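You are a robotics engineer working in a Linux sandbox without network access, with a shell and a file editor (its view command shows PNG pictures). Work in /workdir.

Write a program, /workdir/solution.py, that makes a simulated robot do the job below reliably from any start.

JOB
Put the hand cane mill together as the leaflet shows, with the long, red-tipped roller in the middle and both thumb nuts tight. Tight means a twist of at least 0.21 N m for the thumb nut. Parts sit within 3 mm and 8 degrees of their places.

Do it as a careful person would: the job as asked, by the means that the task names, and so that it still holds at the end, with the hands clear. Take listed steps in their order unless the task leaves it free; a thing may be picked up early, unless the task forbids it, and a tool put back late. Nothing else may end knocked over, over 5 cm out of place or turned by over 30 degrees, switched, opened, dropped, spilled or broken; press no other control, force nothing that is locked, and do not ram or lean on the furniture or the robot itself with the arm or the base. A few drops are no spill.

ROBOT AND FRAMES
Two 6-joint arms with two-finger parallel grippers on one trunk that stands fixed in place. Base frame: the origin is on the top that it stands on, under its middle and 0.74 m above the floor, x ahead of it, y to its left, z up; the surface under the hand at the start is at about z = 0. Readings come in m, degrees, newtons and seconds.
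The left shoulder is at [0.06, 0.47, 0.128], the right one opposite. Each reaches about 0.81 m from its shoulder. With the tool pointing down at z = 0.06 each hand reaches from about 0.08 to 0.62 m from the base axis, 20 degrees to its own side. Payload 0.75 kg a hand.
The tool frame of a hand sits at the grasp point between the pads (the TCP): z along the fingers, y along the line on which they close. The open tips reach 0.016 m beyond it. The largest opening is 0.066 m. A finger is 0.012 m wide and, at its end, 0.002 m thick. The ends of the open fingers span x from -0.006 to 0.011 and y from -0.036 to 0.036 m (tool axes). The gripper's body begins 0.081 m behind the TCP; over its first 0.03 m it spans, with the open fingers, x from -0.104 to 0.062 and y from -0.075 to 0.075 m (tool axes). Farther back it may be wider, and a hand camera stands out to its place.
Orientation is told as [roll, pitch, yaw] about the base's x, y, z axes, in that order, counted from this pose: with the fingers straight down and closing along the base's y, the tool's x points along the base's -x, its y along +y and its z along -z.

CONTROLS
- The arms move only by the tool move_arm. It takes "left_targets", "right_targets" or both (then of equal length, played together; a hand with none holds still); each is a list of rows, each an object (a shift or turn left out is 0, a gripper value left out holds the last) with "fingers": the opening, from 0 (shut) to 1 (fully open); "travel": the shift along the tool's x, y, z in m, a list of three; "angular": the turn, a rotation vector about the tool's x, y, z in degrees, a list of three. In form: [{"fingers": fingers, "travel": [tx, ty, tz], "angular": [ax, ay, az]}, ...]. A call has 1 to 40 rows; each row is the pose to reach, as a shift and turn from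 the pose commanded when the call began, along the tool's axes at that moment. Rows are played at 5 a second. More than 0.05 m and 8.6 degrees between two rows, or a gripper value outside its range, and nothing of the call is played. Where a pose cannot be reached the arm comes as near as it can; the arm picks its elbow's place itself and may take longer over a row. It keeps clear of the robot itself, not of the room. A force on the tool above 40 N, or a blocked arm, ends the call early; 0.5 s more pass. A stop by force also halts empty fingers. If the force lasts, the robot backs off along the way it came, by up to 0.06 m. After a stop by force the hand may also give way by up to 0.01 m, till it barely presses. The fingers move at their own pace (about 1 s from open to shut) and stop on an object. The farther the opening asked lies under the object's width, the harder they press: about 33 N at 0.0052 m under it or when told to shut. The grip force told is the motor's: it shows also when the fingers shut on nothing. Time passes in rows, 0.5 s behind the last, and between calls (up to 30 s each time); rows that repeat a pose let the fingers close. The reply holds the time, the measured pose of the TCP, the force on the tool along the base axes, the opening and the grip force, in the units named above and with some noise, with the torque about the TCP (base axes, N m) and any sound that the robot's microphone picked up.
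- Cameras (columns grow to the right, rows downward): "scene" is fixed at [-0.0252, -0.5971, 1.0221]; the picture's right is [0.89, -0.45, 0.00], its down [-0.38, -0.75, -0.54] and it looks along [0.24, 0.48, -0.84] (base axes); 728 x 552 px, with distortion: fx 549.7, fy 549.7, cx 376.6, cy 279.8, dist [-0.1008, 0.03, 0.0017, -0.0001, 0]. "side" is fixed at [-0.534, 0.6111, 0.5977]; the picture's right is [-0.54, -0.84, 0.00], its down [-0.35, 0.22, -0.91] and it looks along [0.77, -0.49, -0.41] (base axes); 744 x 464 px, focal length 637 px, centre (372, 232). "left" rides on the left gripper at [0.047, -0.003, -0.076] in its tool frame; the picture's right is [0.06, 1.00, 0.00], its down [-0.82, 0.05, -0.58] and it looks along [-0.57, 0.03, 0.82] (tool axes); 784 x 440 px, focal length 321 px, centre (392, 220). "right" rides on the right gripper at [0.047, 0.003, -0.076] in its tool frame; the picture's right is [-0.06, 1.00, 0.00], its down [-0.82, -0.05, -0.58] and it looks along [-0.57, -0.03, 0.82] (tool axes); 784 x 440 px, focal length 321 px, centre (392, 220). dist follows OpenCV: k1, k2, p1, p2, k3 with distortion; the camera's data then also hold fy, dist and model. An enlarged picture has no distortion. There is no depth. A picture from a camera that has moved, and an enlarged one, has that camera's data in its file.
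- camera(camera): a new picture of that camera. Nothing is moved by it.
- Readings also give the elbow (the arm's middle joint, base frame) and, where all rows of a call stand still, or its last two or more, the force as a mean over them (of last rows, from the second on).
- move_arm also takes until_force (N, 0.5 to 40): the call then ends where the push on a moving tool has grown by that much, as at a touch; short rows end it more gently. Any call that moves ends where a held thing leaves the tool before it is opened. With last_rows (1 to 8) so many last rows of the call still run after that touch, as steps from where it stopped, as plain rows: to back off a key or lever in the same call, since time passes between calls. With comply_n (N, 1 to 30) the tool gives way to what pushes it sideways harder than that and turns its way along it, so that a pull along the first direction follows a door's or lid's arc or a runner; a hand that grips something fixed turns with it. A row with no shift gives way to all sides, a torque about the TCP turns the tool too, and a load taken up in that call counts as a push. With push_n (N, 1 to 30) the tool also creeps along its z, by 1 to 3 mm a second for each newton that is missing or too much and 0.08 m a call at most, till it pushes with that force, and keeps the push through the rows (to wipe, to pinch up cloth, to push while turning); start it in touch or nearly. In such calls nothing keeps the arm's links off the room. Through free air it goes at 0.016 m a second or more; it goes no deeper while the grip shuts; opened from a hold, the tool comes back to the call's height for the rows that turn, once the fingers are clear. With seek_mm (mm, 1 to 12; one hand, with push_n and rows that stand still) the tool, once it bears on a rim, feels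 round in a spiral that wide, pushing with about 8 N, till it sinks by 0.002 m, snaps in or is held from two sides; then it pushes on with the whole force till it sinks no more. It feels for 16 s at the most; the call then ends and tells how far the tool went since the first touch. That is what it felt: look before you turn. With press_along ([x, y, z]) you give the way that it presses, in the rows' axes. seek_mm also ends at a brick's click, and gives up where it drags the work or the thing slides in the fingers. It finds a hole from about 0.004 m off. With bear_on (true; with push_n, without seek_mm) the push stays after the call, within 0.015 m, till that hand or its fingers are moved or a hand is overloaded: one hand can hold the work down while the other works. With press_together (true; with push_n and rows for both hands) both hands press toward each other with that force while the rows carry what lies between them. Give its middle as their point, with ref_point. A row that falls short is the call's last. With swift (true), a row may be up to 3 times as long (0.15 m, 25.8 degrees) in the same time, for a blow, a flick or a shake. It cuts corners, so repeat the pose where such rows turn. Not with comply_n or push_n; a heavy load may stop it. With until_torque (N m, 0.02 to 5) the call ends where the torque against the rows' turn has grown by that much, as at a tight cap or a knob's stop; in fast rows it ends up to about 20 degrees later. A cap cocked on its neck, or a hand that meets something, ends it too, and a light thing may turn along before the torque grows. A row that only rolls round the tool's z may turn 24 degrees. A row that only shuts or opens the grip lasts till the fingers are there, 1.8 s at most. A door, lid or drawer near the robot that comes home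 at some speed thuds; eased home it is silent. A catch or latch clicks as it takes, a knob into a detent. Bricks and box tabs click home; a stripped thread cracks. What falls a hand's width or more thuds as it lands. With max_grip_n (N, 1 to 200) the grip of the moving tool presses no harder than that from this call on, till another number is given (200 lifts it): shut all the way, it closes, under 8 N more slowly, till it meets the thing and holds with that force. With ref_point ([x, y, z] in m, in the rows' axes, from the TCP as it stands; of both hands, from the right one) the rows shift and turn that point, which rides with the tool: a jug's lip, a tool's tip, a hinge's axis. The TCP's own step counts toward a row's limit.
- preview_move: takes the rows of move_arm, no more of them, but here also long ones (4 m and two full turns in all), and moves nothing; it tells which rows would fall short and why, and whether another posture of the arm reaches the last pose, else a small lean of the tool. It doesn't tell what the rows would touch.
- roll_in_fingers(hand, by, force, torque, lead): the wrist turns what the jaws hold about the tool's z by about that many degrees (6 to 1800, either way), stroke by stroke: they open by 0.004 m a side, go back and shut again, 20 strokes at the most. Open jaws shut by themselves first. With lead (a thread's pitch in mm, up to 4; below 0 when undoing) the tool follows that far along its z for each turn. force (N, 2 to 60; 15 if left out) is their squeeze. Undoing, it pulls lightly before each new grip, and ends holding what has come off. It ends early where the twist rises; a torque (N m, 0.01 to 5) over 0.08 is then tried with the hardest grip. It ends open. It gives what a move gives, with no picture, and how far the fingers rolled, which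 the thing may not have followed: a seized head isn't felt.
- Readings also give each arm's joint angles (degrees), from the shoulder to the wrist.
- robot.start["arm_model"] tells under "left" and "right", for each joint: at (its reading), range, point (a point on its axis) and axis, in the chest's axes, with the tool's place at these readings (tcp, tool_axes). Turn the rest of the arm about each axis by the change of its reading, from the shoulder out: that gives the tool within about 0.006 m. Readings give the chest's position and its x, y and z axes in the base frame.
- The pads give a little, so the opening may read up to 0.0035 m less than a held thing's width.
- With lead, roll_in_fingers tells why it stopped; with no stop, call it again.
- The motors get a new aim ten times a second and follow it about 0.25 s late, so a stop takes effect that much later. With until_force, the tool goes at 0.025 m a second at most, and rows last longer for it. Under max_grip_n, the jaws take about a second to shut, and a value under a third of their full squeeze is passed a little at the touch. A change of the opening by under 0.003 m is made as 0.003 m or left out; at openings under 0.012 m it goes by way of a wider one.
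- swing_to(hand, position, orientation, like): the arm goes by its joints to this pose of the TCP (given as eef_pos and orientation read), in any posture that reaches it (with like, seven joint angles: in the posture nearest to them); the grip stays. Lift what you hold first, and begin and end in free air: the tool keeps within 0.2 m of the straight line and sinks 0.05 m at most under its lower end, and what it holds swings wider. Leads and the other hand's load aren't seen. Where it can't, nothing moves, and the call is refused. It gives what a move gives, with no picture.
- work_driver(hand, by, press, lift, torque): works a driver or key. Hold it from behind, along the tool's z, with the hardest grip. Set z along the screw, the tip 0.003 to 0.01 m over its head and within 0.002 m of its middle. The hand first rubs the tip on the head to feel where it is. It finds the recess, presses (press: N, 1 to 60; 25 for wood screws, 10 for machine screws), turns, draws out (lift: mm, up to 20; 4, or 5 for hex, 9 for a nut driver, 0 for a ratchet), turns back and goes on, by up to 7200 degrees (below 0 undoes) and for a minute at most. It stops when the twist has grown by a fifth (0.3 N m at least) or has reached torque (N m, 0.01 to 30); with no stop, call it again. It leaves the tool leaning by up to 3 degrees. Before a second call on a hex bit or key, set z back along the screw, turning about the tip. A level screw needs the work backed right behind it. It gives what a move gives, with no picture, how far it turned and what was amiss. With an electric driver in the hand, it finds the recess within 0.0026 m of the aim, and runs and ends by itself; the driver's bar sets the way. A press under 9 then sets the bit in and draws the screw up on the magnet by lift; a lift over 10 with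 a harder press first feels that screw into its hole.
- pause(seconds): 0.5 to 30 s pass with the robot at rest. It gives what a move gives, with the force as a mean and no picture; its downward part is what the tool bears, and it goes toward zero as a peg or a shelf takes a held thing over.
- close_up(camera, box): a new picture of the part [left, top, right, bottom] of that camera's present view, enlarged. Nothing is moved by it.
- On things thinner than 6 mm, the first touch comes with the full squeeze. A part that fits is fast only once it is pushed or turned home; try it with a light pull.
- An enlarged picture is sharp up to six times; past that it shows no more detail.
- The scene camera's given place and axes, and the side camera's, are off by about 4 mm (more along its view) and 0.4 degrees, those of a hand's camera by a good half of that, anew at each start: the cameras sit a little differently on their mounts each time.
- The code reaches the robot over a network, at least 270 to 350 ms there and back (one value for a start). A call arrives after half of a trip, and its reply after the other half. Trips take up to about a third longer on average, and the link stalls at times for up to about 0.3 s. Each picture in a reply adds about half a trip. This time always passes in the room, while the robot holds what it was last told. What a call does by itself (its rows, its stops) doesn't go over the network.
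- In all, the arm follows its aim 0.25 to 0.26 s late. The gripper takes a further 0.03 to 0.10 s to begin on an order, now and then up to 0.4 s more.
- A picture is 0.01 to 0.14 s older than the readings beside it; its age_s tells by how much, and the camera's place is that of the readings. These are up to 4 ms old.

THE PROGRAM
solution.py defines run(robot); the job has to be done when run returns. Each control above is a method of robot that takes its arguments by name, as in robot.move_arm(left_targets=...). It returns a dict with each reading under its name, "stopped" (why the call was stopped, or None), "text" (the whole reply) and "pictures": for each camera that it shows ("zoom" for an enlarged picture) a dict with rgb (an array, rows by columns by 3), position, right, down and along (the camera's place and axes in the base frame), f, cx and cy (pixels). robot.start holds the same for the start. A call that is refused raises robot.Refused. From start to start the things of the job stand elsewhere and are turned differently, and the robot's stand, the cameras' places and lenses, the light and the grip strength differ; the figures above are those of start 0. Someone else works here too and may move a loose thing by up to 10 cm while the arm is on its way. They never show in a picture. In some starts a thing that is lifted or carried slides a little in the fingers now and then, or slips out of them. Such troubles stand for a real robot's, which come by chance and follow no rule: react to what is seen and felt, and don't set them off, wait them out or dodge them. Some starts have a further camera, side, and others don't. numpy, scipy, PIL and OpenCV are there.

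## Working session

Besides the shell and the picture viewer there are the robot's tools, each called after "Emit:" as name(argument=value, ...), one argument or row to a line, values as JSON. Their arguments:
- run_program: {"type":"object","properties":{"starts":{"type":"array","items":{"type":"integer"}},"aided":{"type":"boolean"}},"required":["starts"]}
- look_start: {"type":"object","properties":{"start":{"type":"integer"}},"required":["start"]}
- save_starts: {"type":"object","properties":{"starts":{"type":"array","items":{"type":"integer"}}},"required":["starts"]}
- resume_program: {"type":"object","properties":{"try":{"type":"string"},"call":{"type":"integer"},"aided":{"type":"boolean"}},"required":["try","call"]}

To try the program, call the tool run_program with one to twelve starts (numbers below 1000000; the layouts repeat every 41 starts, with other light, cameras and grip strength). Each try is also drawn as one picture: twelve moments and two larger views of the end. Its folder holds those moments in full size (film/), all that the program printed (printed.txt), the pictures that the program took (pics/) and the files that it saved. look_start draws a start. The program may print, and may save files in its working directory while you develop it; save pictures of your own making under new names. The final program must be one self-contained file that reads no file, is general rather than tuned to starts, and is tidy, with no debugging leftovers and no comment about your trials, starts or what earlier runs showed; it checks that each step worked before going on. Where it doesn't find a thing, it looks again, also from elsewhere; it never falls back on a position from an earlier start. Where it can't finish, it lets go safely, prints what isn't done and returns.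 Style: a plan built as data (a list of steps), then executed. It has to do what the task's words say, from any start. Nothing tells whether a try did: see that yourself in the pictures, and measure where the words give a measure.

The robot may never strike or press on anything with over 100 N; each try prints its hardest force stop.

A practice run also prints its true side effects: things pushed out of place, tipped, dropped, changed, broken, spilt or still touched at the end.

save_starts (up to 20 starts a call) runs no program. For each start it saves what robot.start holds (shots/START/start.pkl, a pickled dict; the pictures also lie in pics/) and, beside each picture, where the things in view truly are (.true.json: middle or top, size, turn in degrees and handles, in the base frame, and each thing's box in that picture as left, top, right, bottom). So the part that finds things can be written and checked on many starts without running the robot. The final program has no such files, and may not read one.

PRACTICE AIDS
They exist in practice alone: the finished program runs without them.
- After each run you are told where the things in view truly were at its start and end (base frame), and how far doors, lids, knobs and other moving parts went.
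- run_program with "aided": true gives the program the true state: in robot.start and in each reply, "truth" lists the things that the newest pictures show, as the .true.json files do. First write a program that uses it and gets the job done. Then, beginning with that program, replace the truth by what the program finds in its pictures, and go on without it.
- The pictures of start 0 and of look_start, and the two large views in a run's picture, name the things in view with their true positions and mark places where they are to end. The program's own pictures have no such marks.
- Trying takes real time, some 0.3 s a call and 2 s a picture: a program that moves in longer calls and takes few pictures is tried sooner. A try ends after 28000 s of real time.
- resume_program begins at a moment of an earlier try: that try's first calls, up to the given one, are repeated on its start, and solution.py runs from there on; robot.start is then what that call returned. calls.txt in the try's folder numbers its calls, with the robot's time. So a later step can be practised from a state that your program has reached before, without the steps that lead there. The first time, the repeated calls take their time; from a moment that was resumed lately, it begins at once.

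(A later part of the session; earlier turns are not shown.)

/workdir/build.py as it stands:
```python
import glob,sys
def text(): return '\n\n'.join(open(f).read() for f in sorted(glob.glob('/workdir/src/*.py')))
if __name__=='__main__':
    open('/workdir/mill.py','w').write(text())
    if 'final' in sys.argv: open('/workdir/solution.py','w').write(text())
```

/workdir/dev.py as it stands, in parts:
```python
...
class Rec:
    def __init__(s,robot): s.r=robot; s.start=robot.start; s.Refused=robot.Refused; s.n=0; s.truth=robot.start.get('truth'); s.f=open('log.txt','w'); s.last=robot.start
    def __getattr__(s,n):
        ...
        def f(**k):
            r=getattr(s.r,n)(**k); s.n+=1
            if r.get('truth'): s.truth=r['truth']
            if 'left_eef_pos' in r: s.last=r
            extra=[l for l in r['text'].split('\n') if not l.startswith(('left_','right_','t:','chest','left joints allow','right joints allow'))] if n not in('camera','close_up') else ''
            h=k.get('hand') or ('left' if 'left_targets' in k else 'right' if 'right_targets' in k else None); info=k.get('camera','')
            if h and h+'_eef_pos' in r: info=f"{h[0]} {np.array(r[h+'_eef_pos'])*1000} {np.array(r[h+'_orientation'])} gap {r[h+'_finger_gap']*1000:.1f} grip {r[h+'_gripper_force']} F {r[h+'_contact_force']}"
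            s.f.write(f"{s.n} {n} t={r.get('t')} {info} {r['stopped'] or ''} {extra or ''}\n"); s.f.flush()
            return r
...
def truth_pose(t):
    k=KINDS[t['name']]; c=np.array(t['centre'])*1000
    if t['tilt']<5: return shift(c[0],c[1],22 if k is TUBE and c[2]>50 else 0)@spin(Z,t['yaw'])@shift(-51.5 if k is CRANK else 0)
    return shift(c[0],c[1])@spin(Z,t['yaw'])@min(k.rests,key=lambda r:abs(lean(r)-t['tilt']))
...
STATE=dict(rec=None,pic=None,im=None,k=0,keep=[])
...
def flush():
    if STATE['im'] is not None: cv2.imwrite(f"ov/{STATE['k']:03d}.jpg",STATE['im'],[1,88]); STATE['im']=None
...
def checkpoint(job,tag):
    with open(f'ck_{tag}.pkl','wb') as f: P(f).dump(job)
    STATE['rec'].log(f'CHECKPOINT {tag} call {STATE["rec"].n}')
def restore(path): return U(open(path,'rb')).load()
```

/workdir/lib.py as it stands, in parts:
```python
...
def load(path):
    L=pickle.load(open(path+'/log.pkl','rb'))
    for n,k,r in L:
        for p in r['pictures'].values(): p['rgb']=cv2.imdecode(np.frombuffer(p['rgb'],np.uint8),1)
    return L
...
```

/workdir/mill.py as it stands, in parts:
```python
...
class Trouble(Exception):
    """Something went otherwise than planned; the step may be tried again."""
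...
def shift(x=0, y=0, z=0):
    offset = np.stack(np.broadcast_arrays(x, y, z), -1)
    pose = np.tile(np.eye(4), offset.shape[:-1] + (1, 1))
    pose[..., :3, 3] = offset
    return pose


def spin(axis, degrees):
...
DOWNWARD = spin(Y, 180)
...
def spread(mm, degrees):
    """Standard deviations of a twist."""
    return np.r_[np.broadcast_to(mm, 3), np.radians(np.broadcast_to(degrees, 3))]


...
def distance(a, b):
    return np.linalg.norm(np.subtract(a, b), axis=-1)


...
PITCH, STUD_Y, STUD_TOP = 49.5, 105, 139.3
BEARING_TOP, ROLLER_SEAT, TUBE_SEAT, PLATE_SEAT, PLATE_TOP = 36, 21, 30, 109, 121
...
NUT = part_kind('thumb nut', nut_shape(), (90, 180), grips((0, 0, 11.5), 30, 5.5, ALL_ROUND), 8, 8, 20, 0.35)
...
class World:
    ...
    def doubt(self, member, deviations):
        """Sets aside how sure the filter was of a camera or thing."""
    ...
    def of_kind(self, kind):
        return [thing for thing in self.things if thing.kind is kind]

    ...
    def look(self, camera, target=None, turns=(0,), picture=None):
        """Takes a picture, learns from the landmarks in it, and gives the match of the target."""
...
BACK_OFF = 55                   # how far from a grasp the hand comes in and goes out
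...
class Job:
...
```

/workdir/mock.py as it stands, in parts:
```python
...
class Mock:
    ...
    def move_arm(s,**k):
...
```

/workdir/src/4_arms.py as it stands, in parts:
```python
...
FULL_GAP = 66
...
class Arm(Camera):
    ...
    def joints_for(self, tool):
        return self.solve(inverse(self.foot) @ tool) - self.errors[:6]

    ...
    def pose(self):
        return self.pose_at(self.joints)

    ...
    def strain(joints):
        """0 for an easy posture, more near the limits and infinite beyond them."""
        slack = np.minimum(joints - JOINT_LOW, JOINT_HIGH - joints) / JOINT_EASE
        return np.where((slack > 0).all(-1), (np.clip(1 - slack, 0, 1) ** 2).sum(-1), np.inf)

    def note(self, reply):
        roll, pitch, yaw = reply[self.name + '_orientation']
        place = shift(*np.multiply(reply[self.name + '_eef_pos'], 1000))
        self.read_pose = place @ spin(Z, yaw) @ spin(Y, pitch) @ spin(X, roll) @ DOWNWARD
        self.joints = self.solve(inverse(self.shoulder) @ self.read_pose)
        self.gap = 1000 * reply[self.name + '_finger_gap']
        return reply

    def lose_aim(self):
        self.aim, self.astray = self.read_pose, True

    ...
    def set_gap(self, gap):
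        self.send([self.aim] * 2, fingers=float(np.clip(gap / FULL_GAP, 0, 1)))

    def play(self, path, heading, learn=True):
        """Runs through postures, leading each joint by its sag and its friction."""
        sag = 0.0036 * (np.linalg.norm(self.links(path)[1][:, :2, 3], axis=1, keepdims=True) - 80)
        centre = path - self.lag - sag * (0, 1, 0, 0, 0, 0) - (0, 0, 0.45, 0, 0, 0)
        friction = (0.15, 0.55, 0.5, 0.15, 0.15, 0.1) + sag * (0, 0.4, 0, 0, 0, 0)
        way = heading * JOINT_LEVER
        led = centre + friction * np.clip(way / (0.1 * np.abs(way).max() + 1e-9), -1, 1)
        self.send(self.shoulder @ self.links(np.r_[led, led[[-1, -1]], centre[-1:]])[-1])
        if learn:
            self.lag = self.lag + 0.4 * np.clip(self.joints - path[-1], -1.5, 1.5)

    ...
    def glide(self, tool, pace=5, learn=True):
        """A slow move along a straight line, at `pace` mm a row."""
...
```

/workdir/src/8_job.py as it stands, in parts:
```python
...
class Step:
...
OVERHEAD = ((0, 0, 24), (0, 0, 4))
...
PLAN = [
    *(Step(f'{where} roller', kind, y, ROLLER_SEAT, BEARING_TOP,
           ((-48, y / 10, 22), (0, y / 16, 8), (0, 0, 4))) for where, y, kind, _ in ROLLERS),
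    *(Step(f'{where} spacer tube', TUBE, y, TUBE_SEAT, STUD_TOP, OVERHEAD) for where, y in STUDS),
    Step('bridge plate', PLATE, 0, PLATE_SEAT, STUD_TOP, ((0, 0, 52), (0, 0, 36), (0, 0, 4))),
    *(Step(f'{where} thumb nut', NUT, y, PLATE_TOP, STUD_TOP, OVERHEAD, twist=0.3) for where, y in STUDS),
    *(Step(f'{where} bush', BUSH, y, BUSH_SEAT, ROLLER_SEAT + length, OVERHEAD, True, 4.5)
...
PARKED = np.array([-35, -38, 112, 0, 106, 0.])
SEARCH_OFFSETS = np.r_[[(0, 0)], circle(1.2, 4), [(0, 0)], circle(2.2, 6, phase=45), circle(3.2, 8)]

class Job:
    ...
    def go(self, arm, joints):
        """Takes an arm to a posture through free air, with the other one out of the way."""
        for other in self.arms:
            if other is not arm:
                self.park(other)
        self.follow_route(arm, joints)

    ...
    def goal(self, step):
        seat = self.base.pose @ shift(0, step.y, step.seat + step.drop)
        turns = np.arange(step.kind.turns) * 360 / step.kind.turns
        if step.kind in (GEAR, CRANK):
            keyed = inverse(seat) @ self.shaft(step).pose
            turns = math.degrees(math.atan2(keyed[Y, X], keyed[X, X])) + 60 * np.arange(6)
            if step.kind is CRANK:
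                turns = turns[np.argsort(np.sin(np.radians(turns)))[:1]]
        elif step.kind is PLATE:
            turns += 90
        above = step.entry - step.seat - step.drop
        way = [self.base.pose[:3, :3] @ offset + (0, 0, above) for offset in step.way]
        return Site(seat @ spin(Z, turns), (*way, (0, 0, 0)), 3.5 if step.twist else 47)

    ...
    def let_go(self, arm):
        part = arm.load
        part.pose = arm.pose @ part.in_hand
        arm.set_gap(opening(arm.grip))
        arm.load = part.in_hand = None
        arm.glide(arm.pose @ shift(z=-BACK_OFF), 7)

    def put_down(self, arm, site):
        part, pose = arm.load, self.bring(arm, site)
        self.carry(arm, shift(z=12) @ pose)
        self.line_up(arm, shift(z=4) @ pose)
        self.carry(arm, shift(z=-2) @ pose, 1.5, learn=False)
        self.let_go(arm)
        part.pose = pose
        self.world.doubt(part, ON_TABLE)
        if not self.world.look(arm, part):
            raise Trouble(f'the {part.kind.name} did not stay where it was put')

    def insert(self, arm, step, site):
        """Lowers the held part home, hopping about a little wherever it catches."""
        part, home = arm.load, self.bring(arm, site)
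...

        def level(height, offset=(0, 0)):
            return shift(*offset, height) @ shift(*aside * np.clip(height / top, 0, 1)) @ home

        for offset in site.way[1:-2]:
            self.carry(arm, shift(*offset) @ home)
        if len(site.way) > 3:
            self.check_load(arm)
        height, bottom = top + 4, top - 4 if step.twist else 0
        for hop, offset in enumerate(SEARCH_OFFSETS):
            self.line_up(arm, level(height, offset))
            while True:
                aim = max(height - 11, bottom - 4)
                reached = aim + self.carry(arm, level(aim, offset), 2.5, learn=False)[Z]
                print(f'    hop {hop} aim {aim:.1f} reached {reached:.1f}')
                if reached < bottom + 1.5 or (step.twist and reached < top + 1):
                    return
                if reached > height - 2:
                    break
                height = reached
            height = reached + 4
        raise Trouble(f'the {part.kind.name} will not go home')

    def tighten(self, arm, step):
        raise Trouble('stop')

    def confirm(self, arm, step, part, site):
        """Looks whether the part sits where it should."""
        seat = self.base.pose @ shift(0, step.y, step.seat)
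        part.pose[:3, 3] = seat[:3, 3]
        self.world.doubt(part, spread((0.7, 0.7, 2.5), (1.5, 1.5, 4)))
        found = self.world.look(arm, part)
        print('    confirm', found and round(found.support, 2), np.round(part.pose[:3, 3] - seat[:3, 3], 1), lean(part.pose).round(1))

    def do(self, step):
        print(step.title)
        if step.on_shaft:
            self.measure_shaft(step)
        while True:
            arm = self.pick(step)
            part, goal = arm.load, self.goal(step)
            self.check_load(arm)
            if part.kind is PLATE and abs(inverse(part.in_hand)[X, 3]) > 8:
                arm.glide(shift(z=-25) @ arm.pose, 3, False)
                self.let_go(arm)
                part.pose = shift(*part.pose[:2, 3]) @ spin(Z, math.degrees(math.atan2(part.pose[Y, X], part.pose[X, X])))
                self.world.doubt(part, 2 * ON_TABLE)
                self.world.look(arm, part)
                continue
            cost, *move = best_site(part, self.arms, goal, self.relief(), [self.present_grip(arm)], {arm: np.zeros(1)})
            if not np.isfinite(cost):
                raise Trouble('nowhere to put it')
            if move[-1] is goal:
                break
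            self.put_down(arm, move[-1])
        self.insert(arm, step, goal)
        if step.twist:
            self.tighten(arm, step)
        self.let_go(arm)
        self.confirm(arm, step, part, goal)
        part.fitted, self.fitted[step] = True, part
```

```bash
cd /workdir
python3 - <<'EOF'
p='/workdir/src/4_arms.py'; s=open(p).read()
s=s.replace('''    def play(self, path''','''    def roll(self, gap, degrees, **limits):
        """Sets the fingers and rolls the hand; gives the twist that it ends with, or None if a limit ended it."""
        angles = np.linspace(0, degrees, int(abs(degrees) / 23) + 2)[1:]
        rows = [dict(fingers=gap / FULL_GAP)] * 2 + [dict(angular=[0, 0, float(angle)]) for angle in angles]
        reply = self.note(self.robot.move_arm(**{self.name + '_targets': rows}, **limits))
        if reply['stopped']:
            return self.lose_aim()
        self.aim = self.aim @ spin(Z, degrees)
        return reply[self.name + '_wrist_torque'][Z]

    def roll_to(self, gap, angle, **limits):
        return self.roll(gap, angle - self.side * self.joints[5], **limits)

    def play(self, path''')
open(p,'w').write(s)
p='/workdir/src/8_job.py'; s=open(p).read()
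s=s.replace("Step(f'{where} thumb nut', NUT, y, PLATE_TOP, STUD_TOP, OVERHEAD, twist=0.3)","Step(f'{where} thumb nut', NUT, y, PLATE_TOP + 7.5, STUD_TOP, OVERHEAD, twist=0.27)")
s=s.replace("(*way, (0, 0, 0)), 3.5 if step.twist else 47)","(*way, (0, 0, 0)), 47)")
s=s.replace("height, bottom = top + 4, top - 4 if step.twist else 0","height, bottom = top + 4, 0")
s=s.replace(" or (step.twist and reached < top + 1)","")
a=s.index("    def tighten"); b=s.index("    def confirm")
s=s[:a]+'''    def tighten(self, step):
        """Spins a nut down its stud with a light grip, then twists it tight with a firm one."""
        over = self.base.pose @ shift(0, step.y, PLATE_TOP + 24) @ DOWNWARD
        tools = over @ spin(Z, np.arange(0, 360, 15))
        postures = [(arm, arm.joints_for(tools @ shift(z=-30))) for arm in self.arms]
        arm, joints = min(postures, key=lambda pair: pair[0].strain(pair[1]).min())
        start = np.argmin(np.abs(arm.side * joints[:, 5] + STROKE))
        self.go(arm, joints[start])
        arm.set_gap(44)
        for _ in range(2):
            arm.glide(tools[start], 4)
        for _ in range(12):
            if arm.roll_to(0, STROKE, until_torque=0.12, max_grip_n=11) is None:
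                break
            arm.roll_to(44, -STROKE)
        arm.roll_to(44, -60)
        twist = 0
        for _ in range(7):
            twist = max(twist, arm.roll(0, 2.5, max_grip_n=200) or 0)
            if twist > 0.37:
                break
        print(f'  twist {twist} N m')
        arm.set_gap(44)
        arm.glide(arm.pose @ shift(z=-BACK_OFF), 7)
        return arm

'''+s[b:]
s=s.replace("""        if step.twist:
            self.tighten(arm, step)
        self.let_go(arm)
        self.confirm(arm, step, part, goal)
""","""        self.let_go(arm)
        self.confirm(arm, step, part, goal)
        if step.twist:
            arm = self.tighten(step)
            part.pose = shift(z=-7.5) @ part.pose
            self.world.doubt(part, spread((0.7, 0.7, 2.5), (1.5, 1.5, 15)))
            print(self.world.look(arm, part).support, part.pose[:3, 3])
""")
s=s.replace("SEARCH_OFFSETS =","STROKE = 155\nSEARCH_OFFSETS =")
open(p,'w').write(s)
EOF
python3 build.py
cat > solution.py <<'EOF'
import sys; sys.path.insert(0,'/workdir')
import dev
from dev import *
def run(robot):
    robot=dev.start(robot); robot.n=228
    try:
        job=restore('/workdir/runs/024_start3/ck_5.pkl'); w=job.world
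        for i in range(6,15):
            for k in range(3):
                try: job.do(PLAN[i]); break
                except Trouble as e:
                    print('TROUBLE',e)
                    if 'not where' not in str(e): raise
                    th=[t for t in robot.camera(camera='scene')['truth'] if t['name']==PLAN[i].kind.name and t['centre'][2]<.05]
                    for p in w.of_kind(PLAN[i].kind):
                        if not p.fitted and th:
                            t=min(th,key=lambda t:distance(np.array(t['centre'][:2])*1000,p.pose[:2,3]))
                            if distance(np.array(t['centre'][:2])*1000,p.pose[:2,3])<120: p.pose=truth_pose(t)
            checkpoint(job,i)
    except Exception: traceback.print_exc(file=sys.stdout)
    flush()
EOF
```

```text
(no output)
```

Emit:
resume_program(
  try="024_start3",
  call=228,
  aided=true,
)

```text
start 3: the program ran to its end; ended at 1266 s after 258 calls; force stops 0; side effects: cm bush0 is still touched; picture: runs/029_start3/film.png
truly, at the start (base frame, m): bronze bush middle [0.337, 0.299, 0.009], turned -28.0 degrees; short roller middle [0.51, 0.262, 0.064], turned -41.0 degrees; gear middle [0.114, -0.116, 0.011], turned -138.0 degrees; bronze bush middle [0.1, -0.031, 0.009], turned 95.0 degrees; long roller middle [0.29, 0.158, 0.075], turned 177.0 degrees; gear middle [0.382, -0.231, 0.011], turned -100.0 degrees; bronze bush middle [0.191, 0.099, 0.009], turned 44.0 degrees; short roller middle [0.277, 0.445, 0.064], turned 122.0 degrees; gear middle [0.187, -0.405, 0.011], turned -5.0 degrees; spacer tube middle [0.425, 0.175, 0.062], turned -90.0 degrees; spacer tube middle [0.425, 0.125, 0.062], turned -90.0 degrees; bridge plate middle [0.434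, -0.048, 0.006], turned -79.0 degrees; crank middle [0.194, -0.053, 0.037], turned 77.0 degrees; thumb nut middle [0.197, -0.198, 0.009], turned -109.0 degrees; thumb nut middle [0.46, -0.384, 0.009], turned -144.0 degrees; draining block middle [0.425, 0.265, 0.02], turned -90.0 degrees
truly, at the end (base frame, m): bronze bush middle [0.301, -0.051, 0.13], turned -45.0 degrees; short roller middle [0.3, -0.1, 0.084], turned -102.0 degrees; gear middle [0.114, -0.116, 0.011], turned -138.0 degrees; bronze bush middle [0.1, -0.031, 0.009], turned 95.0 degrees; long roller middle [0.3, -0.05, 0.095], turned 163.0 degrees; gear middle [0.382, -0.231, 0.011], turned -100.0 degrees; bronze bush middle [0.189, 0.159, 0.009], turned 43.0 degrees; short roller middle [0.3, 0.0, 0.084], turned 48.0 degrees; gear middle [0.187, -0.405, 0.011], turned -5.0 degrees; spacer tube middle [0.3, 0.055, 0.07], turned -126.0 degrees; spacer tube middle [0.3, -0.155, 0.07], turned -120.0 degrees; bridge plate middle [0.301, -0.049, 0.115], turned -90.0 degrees; crank middle [0.194, -0.053, 0.037], turned 77.0 degrees; thumb nut middle [0.3, 0.055, 0.13], turned -155.0 degrees; thumb nut middle [0.3, -0.155, 0.13], turned -113.0 degrees; leaflet middle [0.621, -0.053, 0.133], turned -94.0 degrees
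5330547552 [300.26  55.25 119.86]
right thumb nut
  picking with the right hand
    in hand [-0.18  0.5   0.99] 0.4344343413534659
    in hand [-0.16  0.48  1.06] 0.41860925124797177
    in hand [-0.19  0.64  0.98] 0.04904516803077286
    hop 0 aim 3.8 reached 3.3
    hop 0 aim -4.0 reached -0.5
    confirm 0.71 [ 0.2 -0.1  0. ] 1.3
  twist 0.46 N m
0.6671038063562558 [ 300.01 -154.87  120.91]
middle bush
  picking with the right hand
TROUBLE the bronze bush is not where it was
middle bush
  picking with the left hand
    in hand [-2.14  1.23 -0.77] 15.570814522596208
    in hand [-1.99  1.23 -0.99] 15.545877725487088
    in hand [-2.08  1.22 -0.82] 15.494557095544877
    hop 0 aim 50.0 reached 48.1
    hop 0 aim 37.1 reached 34.5
    hop 0 aim 23.5 reached 21.9
    hop 0 aim 10.9 reached 7.0
    hop 0 aim -4.0 reached 1.6
    hop 0 aim -4.0 reached 1.6
    hop 1 aim -4.0 reached 3.2
    hop 1 aim -4.0 reached 1.8
    hop 2 aim -4.0 reached 1.8
    hop 2 aim -4.0 reached 1.9
    hop 3 aim -4.0 reached 1.8
    hop 3 aim -4.0 reached 1.8
    hop 4 aim -4.0 reached 3.2
    hop 4 aim -4.0 reached 3.2
    hop 5 aim -3.8 reached 1.7
    hop 5 aim -4.0 reached 1.7
    hop 6 aim -4.0 reached 1.6
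    hop 6 aim -4.0 reached 1.8
    hop 7 aim -4.0 reached 1.9
    hop 7 aim -4.0 reached 2.0
    hop 8 aim -4.0 reached 1.8
    hop 8 aim -4.0 reached 1.9
    hop 9 aim -4.0 reached 1.6
    hop 9 aim -4.0 reached 1.7
    hop 10 aim -4.0 reached 1.9
    hop 10 aim -4.0 reached 1.7
    hop 11 aim -4.0 reached 2.0
    hop 11 aim -4.0 reached 1.9
    hop 12 aim -4.0 reached 1.8
    hop 12 aim -4.0 reached 1.8
    hop 13 aim -4.0 reached 1.8
    hop 13 aim -4.0 reached 1.9
    hop 14 aim -4.0 reached 1.7
    hop 14 aim -4.0 reached 1.7
    hop 15 aim -4.0 reached 2.1
    hop 15 aim -4.0 reached 2.4
    hop 16 aim -4.0 reached 1.9
    hop 16 aim -4.0 reached 1.9
    hop 17 aim -4.0 reached 1.8
    hop 17 aim -4.0 reached 1.8
    hop 18 aim -4.0 reached 1.8
    hop 18 aim -4.0 reached 2.2
    hop 19 aim -4.0 reached 1.8
    hop 19 aim -4.0 reached 1.7
TROUBLE the bronze bush will not go home
Traceback (most recent call last):
  File "solution.py", line 10, in run
    try: job.do(PLAN[i]); break
         ~~~~~~^^^^^^^^^
  File "/workdir/mill.py", line 1447, in do
    self.insert(arm, step, goal)
    ~~~~~~~~~~~^^^^^^^^^^^^^^^^^
  File "/workdir/mill.py", line 1390, in insert
    raise Trouble(f'the {part.kind.name} will not go home')
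mill.Trouble: the bronze bush will not go home
```

```bash
cd /workdir; head -20 runs/029_start3/printed.txt; grep -n "CHECKPOINT\|hop 0" runs/029_start3/log.txt | tail -9; grep -A14 "hop 0 aim 23.5" runs/029_start3/log.txt | cut -c1-140; python3 -c "
import cv2
im=cv2.imread('runs/029_start3/film.png'); cv2.imwrite('tmp/v.jpg',im[600:])"
```

```text
left thumb nut
  picking with the right hand
    in hand [4.02 0.52 0.7 ] 14.234543470824804
    in hand [4.12 0.54 0.66] 14.609645055188992
    in hand [4.25 0.58 0.74] 14.876977675786122
    hop 0 aim 3.8 reached 2.8
    hop 0 aim -4.0 reached -1.0
    confirm 0.71 [ 0.3  0.2 -1. ] 0.4
  twist 0.4 N m
0.6706465330547552 [300.26  55.25 119.86]
right thumb nut
  picking with the right hand
    in hand [-0.18  0.5   0.99] 0.4344343413534659
    in hand [-0.16  0.48  1.06] 0.41860925124797177
    in hand [-0.19  0.64  0.98] 0.04904516803077286
    hop 0 aim 3.8 reached 3.3
    hop 0 aim -4.0 reached -0.5
    confirm 0.71 [ 0.2 -0.1  0. ] 1.3
  twist 0.46 N m
0.6671038063562558 [ 300.01 -154.87  120.91]
134:   >     hop 0 aim 3.8 reached 3.3
136:   >     hop 0 aim -4.0 reached -0.5
183:   CHECKPOINT 7 call 333
256:   >     hop 0 aim 50.0 reached 48.1
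258:   >     hop 0 aim 37.1 reached 34.5
260:   >     hop 0 aim 23.5 reached 21.9
262:   >     hop 0 aim 10.9 reached 7.0
264:   >     hop 0 aim -4.0 reached 1.6
266:   >     hop 0 aim -4.0 reached 1.6
   >     hop 0 aim 23.5 reached 21.9
371 move_arm t=1047.0 l [297.9 -42.8 143.6] [  0.4 -13.9 -49.8] gap 27.7 grip 21.0 F [-4.5, 10.2, -7.7]  
   >     hop 0 aim 10.9 reached 7.0
372 move_arm t=1049.5 l [298.1 -42.5 138.1] [  0.4 -14.4 -49.5] gap 27.8 grip 21.1 F [-2.6, 5.9, 0.1]  
   >     hop 0 aim -4.0 reached 1.6
373 move_arm t=1051.5 l [298.1 -42.5 138.1] [  0.4 -14.5 -49.6] gap 27.8 grip 21.1 F [-6.2, 13.3, -3.6]  
   >     hop 0 aim -4.0 reached 1.6
374 move_arm t=1053.4 l [298.4 -42.4 145.6] [  0.4 -14.2 -49.7] gap 27.8 grip 21.1 F [-7.1, 15.8, -6.4]  
375 move_arm t=1055.2 l [299.9 -43.3 144.1] [  0.3 -14.1 -49.5] gap 27.8 grip 21.1 F [-7.1, 15.9, -7.2]  
376 move_arm t=1057.1 l [299.7 -44.4 142.9] [  0.4 -14.4 -49.5] gap 27.8 grip 21.1 F [3.7, -9.2, 2.9]  
377 move_arm t=1058.7 l [299.1 -43.1 142.4] [  0.2 -14.4 -49.3] gap 27.8 grip 21.0 F [-3.9, 6.6, -4.8]  
378 move_arm t=1060.3 l [298.8 -43.5 144.5] [  0.1 -14.3 -49.4] gap 27.8 grip 21.1 F [-8.2, 16.9, -6.9]  
379 move_arm t=1062.8 l [300.1 -44.9 139.6] [  0.2 -15.2 -49.3] gap 27.7 grip 21.2 F [4.0, -12.4, 9.2]  
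   >     hop 1 aim -4.0 reached 3.2
380 move_arm t=1064.8 l [299.9 -43.3 138.2] [  0.3 -15.  -49.3] gap 27.7 grip 21.1 F [3.4, -11.1, 9.6]  
```

View /workdir/tmp/v.jpg

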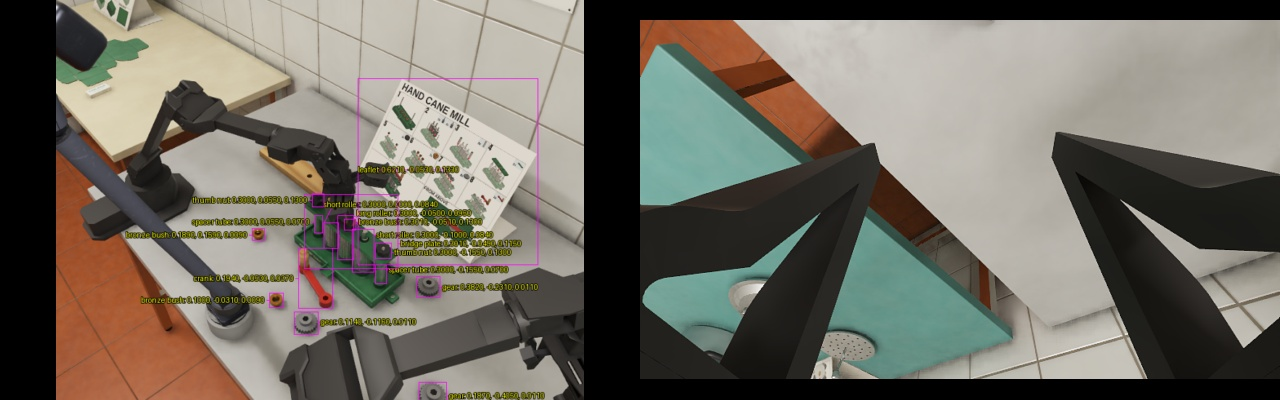

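```bash
cd /workdir && python3 - <<'EOF'
p='dev.py'; s=open(p).read()
s=s.replace("            r=getattr(s.r,n)(**k); s.n+=1","            t0=time.time(); r=getattr(s.r,n)(**k); s.n+=1; t1=time.time(); w=f'[{t0-s.wall:.1f}+{t1-t0:.1f}]'; s.wall=t1")
s=s.replace("s.last=robot.start","s.last=robot.start; s.wall=time.time()").replace("""f"{s.n} {n} t=""","""f"{s.n} {w} {n} t=""")
s+='''
def truth_do(job,step):
    robot=STATE['rec']; w=job.world
    for k in range(3):
        try: return job.do(step)
        except Trouble as e:
            m.print('TROUBLE',e)
            if 'not where' not in str(e): raise
            th=[t for t in robot.camera(camera='scene')['truth'] if t['name']==step.kind.name and t['centre'][2]<.05]
            for p in w.of_kind(step.kind):
                if not p.fitted and th:
                    t=min(th,key=lambda t:distance(np.array(t['centre'][:2])*1000,p.pose[:2,3]))
                    if distance(np.array(t['centre'][:2])*1000,p.pose[:2,3])<120: p.pose=truth_pose(t)
'''
open(p,'w').write(s)
EOF
cat > solution.py <<'EOF'
import sys; sys.path.insert(0,'/workdir')
import dev
from dev import *
def run(robot):
    robot=dev.start(robot); robot.n=333
    try:
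        job=restore('/workdir/runs/029_start3/ck_7.pkl'); w=job.world
        oc=Job.carry; n=[0]
        def carry(s,arm,pose,*a,**k):
            r=oc(s,arm,pose,*a,**k)
            if k.get('learn') is False:
                d=robot.camera(camera=arm.name); n[0]+=1
                cv2.imwrite(f'c{n[0]}.jpg',d['pictures'][arm.name]['rgb'][...,::-1])
                print((arm.pose@arm.load.in_hand)[:3,3],arm.pose[:3,3],[(t['centre'],t['tilt']) for t in d['truth'] if t['name']=='bronze bush' and t['centre'][2]>.05])
                if n[0]>=6: raise Trouble('stop')
            return r
        Job.carry=carry
        truth_do(job,PLAN[8])
    except Trouble: 
        arm=[a for a in job.arms if a.load][0]; job.let_go(arm); d=robot.camera(camera=arm.name); cv2.imwrite(f'c9.jpg',d['pictures'][arm.name]['rgb'][...,::-1])
        print([(t['centre'],t['tilt']) for t in d['truth'] if t['name']=='bronze bush' and t['centre'][2]>.05])
    except Exception: traceback.print_exc(file=sys.stdout)
    flush()
EOF
```

```text
(no output)
```

Emit:
resume_program(
  try="029_start3",
  call=333,
  aided=true,
)

```text
start 3: the program ran to its end; ended at 1141 s after 71 calls; force stops 0; side effects: none; picture: runs/030_start3/film.png
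truly, at the start (base frame, m): bronze bush middle [0.337, 0.299, 0.009], turned -28.0 degrees; short roller middle [0.51, 0.262, 0.064], turned -41.0 degrees; gear middle [0.114, -0.116, 0.011], turned -138.0 degrees; bronze bush middle [0.1, -0.031, 0.009], turned 95.0 degrees; long roller middle [0.29, 0.158, 0.075], turned 177.0 degrees; gear middle [0.382, -0.231, 0.011], turned -100.0 degrees; bronze bush middle [0.191, 0.099, 0.009], turned 44.0 degrees; short roller middle [0.277, 0.445, 0.064], turned 122.0 degrees; gear middle [0.187, -0.405, 0.011], turned -5.0 degrees; spacer tube middle [0.425, 0.175, 0.062], turned -90.0 degrees; spacer tube middle [0.425, 0.125, 0.062], turned -90.0 degrees; bridge plate middle [0.434, -0.048, 0.006], turned -79.0 degrees; crank middle [0.194, -0.053, 0.037], turned 77.0 degrees; thumb nut middle [0.197, -0.198, 0.009], turned -109.0 degrees; thumb nut middle [0.46, -0.384, 0.009], turned -144.0 degrees; draining block middle [0.425, 0.265, 0.02], turned -90.0 degrees
truly, at the end (base frame, m): bronze bush middle [0.3, -0.049, 0.128], turned -64.0 degrees; short roller middle [0.3, -0.1, 0.084], turned -102.0 degrees; gear middle [0.114, -0.116, 0.011], turned -138.0 degrees; bronze bush middle [0.1, -0.031, 0.009], turned 95.0 degrees; long roller middle [0.3, -0.05, 0.095], turned 166.0 degrees; gear middle [0.382, -0.231, 0.011], turned -100.0 degrees; bronze bush middle [0.189, 0.159, 0.009], turned 43.0 degrees; short roller middle [0.3, 0.0, 0.084], turned 48.0 degrees; gear middle [0.187, -0.405, 0.011], turned -5.0 degrees; spacer tube middle [0.3, 0.055, 0.07], turned -126.0 degrees; spacer tube middle [0.3, -0.155, 0.07], turned -120.0 degrees; bridge plate middle [0.3, -0.049, 0.115], turned -90.0 degrees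; crank middle [0.194, -0.053, 0.037], turned 77.0 degrees; thumb nut middle [0.3, 0.055, 0.13], turned -155.0 degrees; leaflet middle [0.621, -0.053, 0.133], turned -94.0 degrees; draining block middle [0.425, 0.265, 0.02], turned -90.0 degrees
middle bush
  picking with the right hand
TROUBLE the bronze bush is not where it was
middle bush
  picking with the left hand
    in hand [-0.3   1.17 -1.2 ] 15.829264692463937
    in hand [-0.11  1.17 -1.45] 15.756369010009308
    in hand [-0.19  1.15 -1.07] 15.233626580450732
[409.42   0.45  -0.04] [410.6    3.35  24.56] []
  picking with the right hand
    in hand [ 2.68 -1.55 -0.43] 5.708800435032771
    in hand [ 2.64 -1.56 -1.46] 8.702391133265422
    in hand [ 2.53 -1.33 -1.87] 8.910675606731076
[299.97 -49.76 164.95] [299.37 -51.44 188.99] [([0.3, -0.05, 0.174], 2)]
    hop 0 aim 50.0 reached 51.4
[300.02 -50.17 155.67] [299.39 -51.83 179.7 ] [([0.3, -0.05, 0.164], 2)]
    hop 0 aim 40.4 reached 42.1
[299.69 -49.99 144.67] [299.08 -51.62 168.72] [([0.3, -0.05, 0.154], 2)]
    hop 0 aim 31.1 reached 31.1
[300.29 -49.53 134.08] [299.66 -51.19 158.12] [([0.301, -0.049, 0.143], 2)]
    hop 0 aim 20.1 reached 20.5
[299.91 -49.66 123.8 ] [299.27 -51.27 147.85] [([0.3, -0.05, 0.133], 2)]
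TROUBLE stop
[([0.3, -0.049, 0.128], 4)]
```

```bash
cd /workdir; grep "^[0-9]" runs/030_start3/log.txt | cut -c1-60; python3 -c "
import cv2,numpy as np
a=[cv2.resize(cv2.imread(f'runs/030_start3/c{i}.jpg')[20:300,250:540],None,fx=1.5,fy=1.5) for i in (3,4,6,9)]; cv2.imwrite('tmp/v.jpg',np.hstack(a))"
```

```text
334 [0.2+1.0] swing_to t=922.1 r [ 295.7 -150.9  210.3] [ -0
335 [0.2+3.2] move_arm t=926.4 r [278.2 -50.6 206. ] [-15.2 
336 [0.0+1.0] move_arm t=927.9 r [278.9 -49.4 206.3] [-15.7 
337 [0.0+1.1] camera t=None right  
338 [11.0+6.2] move_arm t=943.1 r [193.2  95.8 260.6] [-19.3
339 [0.0+2.2] move_arm t=946.8 r [193.2  94.9  83.2] [  0.3 
340 [0.0+0.6] move_arm t=948.2 r [193.5  95.8  82.9] [  0.1 
341 [0.0+0.9] camera t=None right  
342 [0.1+1.4] camera t=None scene  
343 [0.3+2.3] move_arm t=952.9 r [179.5  48.4 204.3] [  0.1 
344 [0.0+2.7] move_arm t=958.3 r [294.5 -30.4 205.4] [-13.3 
345 [0.0+0.7] move_arm t=959.8 r [294.1 -31.2 205.7] [-13.3 
346 [0.0+0.9] camera t=None right  
347 [21.0+11.5] move_arm t=987.2 r [ 383.7 -401.   296.8] [-
348 [0.0+2.9] move_arm t=993.5 r [ 184.1 -556.2  284.2] [  0
349 [0.3+2.6] move_arm t=999.4 l [321.2 304.1 201.3] [ -0.4 
350 [0.0+1.8] move_arm t=1002.7 l [319.4 306.8  75.6] [  0. 
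351 [0.0+0.6] move_arm t=1003.9 l [320.6 306.5  75.8] [  0.1
352 [0.0+0.8] camera t=None left  
353 [0.1+1.1] move_arm t=1006.7 l [330.1 304.4  45.2] [  0.3
354 [0.0+0.9] move_arm t=1009.0 l [335.1 300.3  30.5] [  0.1
355 [0.0+1.0] move_arm t=1011.2 l [335.5 302.   23.3] [  0.3
356 [0.0+1.0] move_arm t=1012.9 l [335.8 301.7  23.4] [  0.1
357 [0.0+0.9] camera t=None left  
358 [0.1+2.7] move_arm t=1016.3 l [336.  299.9  55.4] [  0.1
359 [0.0+1.0] camera t=None left  
360 [8.3+11.2] move_arm t=1030.6 l [411.7   5.2 235.5] [  18
361 [0.0+3.7] move_arm t=1034.3 l [413.6   3.3  58.2] [  0.3
362 [0.0+1.1] camera t=None left  
363 [0.1+3.5] move_arm t=1037.3 l [411.4   5.3  35.9] [  0.1
364 [0.0+2.2] move_arm t=1039.4 l [413.9   3.1  31.2] [  0.6
365 [0.0+2.0] move_arm t=1041.2 l [412.9   4.5  29.8] [  0.4
366 [0.0+2.8] move_arm t=1043.7 l [412.    4.6  24.4] [  0.1
367 [0.0+1.1] camera t=None left  
368 [0.0+1.7] move_arm t=1045.6 l [412.8   3.7  24.9] [  0.4
369 [0.0+1.7] move_arm t=1048.7 l [411.6  19.4  76.1] [  0.1
370 [0.0+0.8] camera t=None left  
371 [11.3+9.2] move_arm t=1063.6 l [378.4  55.8 201.2] [  0.
372 [0.0+5.0] move_arm t=1069.7 l [396.2 412.4 286.7] [ -2.7
373 [0.0+4.5] move_arm t=1075.7 l [184.3 557.3 285.4] [ 0.  
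374 [0.3+4.4] move_arm t=1082.2 r [ 402.8 -412.1  298.7] [ 0
375 [0.0+4.4] move_arm t=1088.5 r [372.4 -43.2 205.6] [ 1.7 
376 [0.0+2.1] move_arm t=1091.7 r [402.9  -3.4  81.7] [ 1.7 
377 [0.0+0.8] move_arm t=1093.2 r [402.4  -3.1  82.4] [ 1.9 
378 [0.0+1.0] camera t=None right  
379 [0.1+1.8] move_arm t=1096.2 r [405.3  -2.   48.6] [ 1.9 
380 [0.0+2.0] move_arm t=1098.5 r [406.6  -0.5  30.6] [ 1.7 
381 [0.0+1.1] move_arm t=1100.4 r [408.6   2.5  27.9] [ 2.1 
382 [0.0+1.4] move_arm t=1102.1 r [408.1   0.6  25.6] [ 1.6 
383 [0.0+1.2] camera t=None right  
384 [0.1+3.2] move_arm t=1105.5 r [407.9  -0.7  57.8] [ 1.6 
385 [0.0+0.9] camera t=None right  
386 [0.6+3.6] move_arm t=1110.2 r [407.9  -1.  235.1] [ 11.8
387 [0.0+3.9] move_arm t=1113.9 r [295.3 -49.8 220.7] [ 1.6 
388 [0.0+0.9] camera t=None right  
389 [0.2+2.9] move_arm t=1117.5 r [295.2 -50.6 197.5] [ 1.6 
390 [0.0+1.5] move_arm t=1119.1 r [296.5 -49.3 202.6] [ 1.7 
391 [0.0+1.2] move_arm t=1120.7 r [295.8 -49.4 200. ] [ 1.7 
392 [0.0+2.3] move_arm t=1123.2 r [295.9 -49.4 190.4] [ 1.8 
393 [0.0+0.9] camera t=None right  
394 [0.0+2.2] move_arm t=1126.2 r [296.  -49.8 181.1] [ 1.7 
395 [0.0+0.9] camera t=None right  
396 [0.0+2.0] move_arm t=1129.1 r [295.8 -49.6 170.1] [ 1.7 
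397 [0.0+1.0] camera t=None right  
398 [0.0+2.2] move_arm t=1132.1 r [296.5 -49.2 159.5] [ 1.7 
399 [0.0+1.0] camera t=None right  
400 [0.0+2.3] move_arm t=1135.1 r [296.2 -49.3 149.2] [ 1.6 
401 [0.0+1.1] camera t=None right  
402 [0.0+1.2] move_arm t=1137.1 r [296.3 -49.1 149.4] [ 1.7 
403 [0.0+1.5] move_arm t=1140.1 r [292.5 -55.8 203.5] [ 1.6 
404 [0.0+0.9] camera t=None right  
```

View /workdir/tmp/v.jpg

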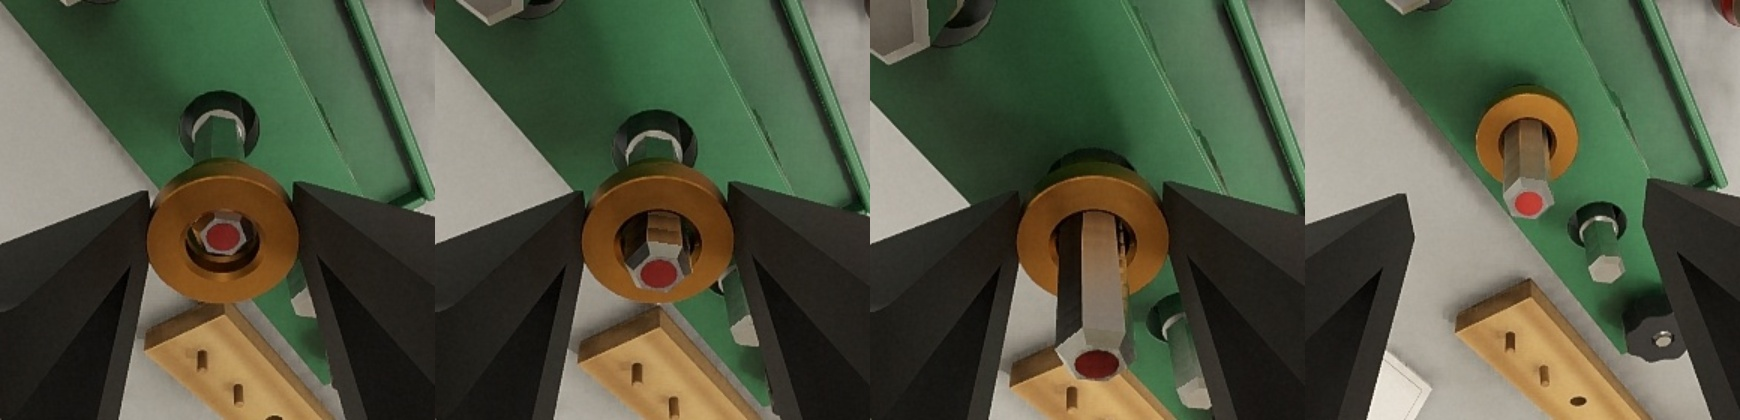

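```bash
cd /workdir
cat > solution.py <<'EOF'
import sys,time,os; sys.path.insert(0,'/workdir')
def run(robot):
    t0=time.time()
    for k in range(3): robot.pause(seconds=10)
    t1=time.time()
    x=0
    for i in range(30000000): x+=i
    print(round(t0%10000,1),round(t1-t0,1),round(time.time()-t1,1),os.cpu_count(),len(os.sched_getaffinity(0)),os.getpid())
EOF
nproc; free -m
```

```text
2
               total        used        free      shared  buff/cache   available
Mem:            3984         282        3713          13         208        3702
Swap:              0           0           0
```

Emit:
run_program(
  starts=[0,1,2,4],
  aided=true,
)

```text
start 0: the program ran to its end; ended at 33 s after 3 calls; force stops 0; side effects: none; picture: runs/031_start0/film.png
truly, at the start (base frame, m): bronze bush middle [0.373, 0.018, 0.009], turned 149.0 degrees; short roller middle [0.332, 0.163, 0.064], turned 153.0 degrees; gear middle [0.127, -0.335, 0.011], turned -112.0 degrees; bronze bush middle [0.534, 0.148, 0.009], turned -43.0 degrees; long roller middle [0.217, 0.014, 0.075], turned 69.0 degrees; gear middle [0.533, -0.42, 0.011], turned -72.0 degrees; bronze bush middle [0.148, 0.285, 0.009], turned -95.0 degrees; short roller middle [0.313, 0.47, 0.064], turned 42.0 degrees; gear middle [0.128, -0.056, 0.011], turned -36.0 degrees; spacer tube middle [0.425, 0.175, 0.062], turned -90.0 degrees; spacer tube middle [0.425, 0.125, 0.062], turned -90.0 degrees; bridge plate middle [0.444, -0.167, 0.006], turned 91.0 degrees; crank middle [0.321, -0.42, 0.037], turned -91.0 degrees; thumb nut middle [0.122, -0.195, 0.009], turned 17.0 degrees; thumb nut middle [0.215, -0.457, 0.009], turned 165.0 degrees; draining block middle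 [0.425, 0.265, 0.02], turned -90.0 degrees
truly, at the end (base frame, m): bronze bush middle [0.373, 0.018, 0.009], turned 149.0 degrees; short roller middle [0.332, 0.163, 0.064], turned 153.0 degrees; gear middle [0.127, -0.335, 0.011], turned -112.0 degrees; bronze bush middle [0.534, 0.148, 0.009], turned -43.0 degrees; long roller middle [0.217, 0.014, 0.075], turned 69.0 degrees; gear middle [0.533, -0.42, 0.011], turned -72.0 degrees; bronze bush middle [0.148, 0.285, 0.009], turned -95.0 degrees; short roller middle [0.313, 0.47, 0.064], turned 42.0 degrees; gear middle [0.128, -0.056, 0.011], turned -36.0 degrees; spacer tube middle [0.425, 0.175, 0.062], turned -90.0 degrees; spacer tube middle [0.425, 0.125, 0.062], turned -90.0 degrees; bridge plate middle [0.444, -0.167, 0.006], turned 91.0 degrees; crank middle [0.321, -0.42, 0.037], turned -91.0 degrees; thumb nut middle [0.122, -0.195, 0.009], turned 17.0 degrees; thumb nut middle [0.215, -0.457, 0.009], turned 165.0 degrees; draining block middle [0.425, 0.265, 0.02], turned -90.0 degrees
3473.6 11.8 1.0 2 2 3979

start 1: the program ran to its end; ended at 32 s after 3 calls; force stops 0; side effects: none; picture: runs/031_start1/film.png
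truly, at the start (base frame, m): bronze bush middle [0.18, 0.163, 0.009], turned 107.0 degrees; short roller middle [0.537, 0.328, 0.024], turned -96.0 degrees; gear middle [0.43, -0.239, 0.011], turned 128.0 degrees; bronze bush middle [0.302, 0.335, 0.009], turned 151.0 degrees; long roller middle [0.217, 0.093, 0.075], turned -71.0 degrees; gear middle [0.096, -0.22, 0.011], turned -125.0 degrees; bronze bush middle [0.169, 0.006, 0.009], turned -147.0 degrees; short roller middle [0.558, 0.375, 0.064], turned 158.0 degrees; gear middle [0.348, -0.359, 0.011], turned -169.0 degrees; spacer tube middle [0.407, 0.188, 0.062], turned -92.0 degrees; spacer tube middle [0.405, 0.138, 0.062], turned -92.0 degrees; bridge plate middle [0.399, -0.041, 0.006], turned -89.0 degrees; crank middle [0.479, -0.386, 0.037], turned 172.0 degrees; thumb nut middle [0.347, -0.24, 0.009], turned 79.0 degrees; thumb nut middle [0.226, -0.261, 0.009], turned 158.0 degrees; draining block middle [0.411, 0.278, 0.02], turned -92.0 degrees
truly, at the end (base frame, m): bronze bush middle [0.18, 0.163, 0.009], turned 107.0 degrees; short roller middle [0.537, 0.328, 0.024], turned -96.0 degrees; gear middle [0.43, -0.239, 0.011], turned 128.0 degrees; bronze bush middle [0.302, 0.335, 0.009], turned 151.0 degrees; long roller middle [0.217, 0.093, 0.075], turned -71.0 degrees; gear middle [0.096, -0.22, 0.011], turned -125.0 degrees; bronze bush middle [0.169, 0.006, 0.009], turned -147.0 degrees; short roller middle [0.558, 0.375, 0.064], turned 158.0 degrees; gear middle [0.348, -0.359, 0.011], turned -169.0 degrees; spacer tube middle [0.407, 0.188, 0.062], turned -92.0 degrees; spacer tube middle [0.405, 0.138, 0.062], turned -92.0 degrees; bridge plate middle [0.399, -0.041, 0.006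], turned -89.0 degrees; crank middle [0.479, -0.386, 0.037], turned 172.0 degrees; thumb nut middle [0.347, -0.24, 0.009], turned 79.0 degrees; thumb nut middle [0.226, -0.261, 0.009], turned 158.0 degrees; draining block middle [0.411, 0.278, 0.02], turned -92.0 degrees
3475.2 11.8 1.1 2 2 3995

start 2: the program ran to its end; ended at 33 s after 3 calls; force stops 0; side effects: none; picture: runs/031_start2/film.png
truly, at the start (base frame, m): bronze bush middle [0.415, 0.315, 0.009], turned 77.0 degrees; short roller middle [0.561, 0.412, 0.064], turned -6.0 degrees; gear middle [0.227, -0.045, 0.011], turned 73.0 degrees; bronze bush middle [0.283, 0.347, 0.009], turned -38.0 degrees; long roller middle [0.257, 0.477, 0.024], turned -67.0 degrees; gear middle [0.331, -0.084, 0.011], turned 78.0 degrees; bronze bush middle [0.205, 0.496, 0.012], turned -131.0 degrees; short roller middle [0.282, 0.582, 0.064], turned -14.0 degrees; gear middle [0.481, 0.017, 0.011], turned -116.0 degrees; spacer tube middle [0.406, 0.432, 0.062], turned -85.0 degrees; spacer tube middle [0.411, 0.382, 0.062], turned -85.0 degrees; bridge plate middle [0.143, 0.193, 0.006], turned -86.0 degrees; crank middle [0.469, -0.199, 0.037], turned 112.0 degrees; thumb nut middle [0.192, 0.029, 0.009], turned -5.0 degrees; thumb nut middle [0.041, -0.25, 0.009], turned -81.0 degrees; draining block middle [0.399, 0.522, 0.02], turned -85.0 degrees
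truly, at the end (base frame, m): bronze bush middle [0.415, 0.315, 0.009], turned 77.0 degrees; short roller middle [0.561, 0.412, 0.064], turned -6.0 degrees; gear middle [0.227, -0.045, 0.011], turned 73.0 degrees; bronze bush middle [0.283, 0.347, 0.009], turned -38.0 degrees; long roller middle [0.257, 0.477, 0.024], turned -67.0 degrees; gear middle [0.331, -0.084, 0.011], turned 78.0 degrees; bronze bush middle [0.205, 0.496, 0.012], turned -131.0 degrees; short roller middle [0.282, 0.582, 0.064], turned -14.0 degrees; gear middle [0.481, 0.017, 0.011], turned -116.0 degrees; spacer tube middle [0.406, 0.432, 0.062], turned -85.0 degrees; spacer tube middle [0.411, 0.382, 0.062], turned -85.0 degrees; bridge plate middle [0.143, 0.193, 0.006], turned -86.0 degrees; crank middle [0.469, -0.199, 0.037], turned 112.0 degrees; thumb nut middle [0.192, 0.029, 0.009], turned -5.0 degrees; thumb nut middle [0.041, -0.25, 0.009], turned -81.0 degrees; draining block middle [0.399, 0.522, 0.02], turned -85.0 degrees
3474.0 11.9 1.0 2 2 3987

start 4: the program ran to its end; ended at 32 s after 3 calls; force stops 0; side effects: none; picture: runs/031_start4/film.png
truly, at the start (base frame, m): bronze bush middle [0.226, 0.059, 0.009], turned -90.0 degrees; short roller middle [0.592, 0.135, 0.064], turned 140.0 degrees; gear middle [0.337, -0.575, 0.011], turned 94.0 degrees; bronze bush middle [0.431, 0.397, 0.009], turned -32.0 degrees; long roller middle [0.312, 0.094, 0.075], turned 65.0 degrees; gear middle [0.239, -0.363, 0.011], turned -106.0 degrees; bronze bush middle [0.36, 0.345, 0.009], turned -115.0 degrees; short roller middle [0.535, 0.308, 0.064], turned 126.0 degrees; gear middle [0.481, -0.493, 0.011], turned 63.0 degrees; spacer tube middle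 [0.415, 0.046, 0.062], turned -86.0 degrees; spacer tube middle [0.418, -0.004, 0.062], turned -86.0 degrees; bridge plate middle [0.44, -0.185, 0.006], turned -101.0 degrees; crank middle [0.36, -0.44, 0.037], turned -54.0 degrees; thumb nut middle [0.034, -0.293, 0.009], turned -57.0 degrees; thumb nut middle [0.268, -0.525, 0.009], turned 113.0 degrees; draining block middle [0.409, 0.136, 0.02], turned -86.0 degrees
truly, at the end (base frame, m): bronze bush middle [0.226, 0.059, 0.009], turned -90.0 degrees; short roller middle [0.592, 0.135, 0.064], turned 140.0 degrees; gear middle [0.337, -0.575, 0.011], turned 94.0 degrees; bronze bush middle [0.431, 0.397, 0.009], turned -32.0 degrees; long roller middle [0.312, 0.094, 0.075], turned 65.0 degrees; gear middle [0.239, -0.363, 0.011], turned -106.0 degrees; bronze bush middle [0.36, 0.345, 0.009], turned -115.0 degrees; short roller middle [0.535, 0.308, 0.064], turned 126.0 degrees; gear middle [0.481, -0.493, 0.011], turned 63.0 degrees; spacer tube middle [0.415, 0.046, 0.062], turned -86.0 degrees; spacer tube middle [0.418, -0.004, 0.062], turned -86.0 degrees; bridge plate middle [0.44, -0.185, 0.006], turned -101.0 degrees; crank middle [0.36, -0.44, 0.037], turned -54.0 degrees; thumb nut middle [0.034, -0.293, 0.009], turned -57.0 degrees; thumb nut middle [0.268, -0.525, 0.009], turned 113.0 degrees; draining block middle [0.409, 0.136, 0.02], turned -86.0 degrees
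3472.7 11.9 1.0 2 2 3971
```

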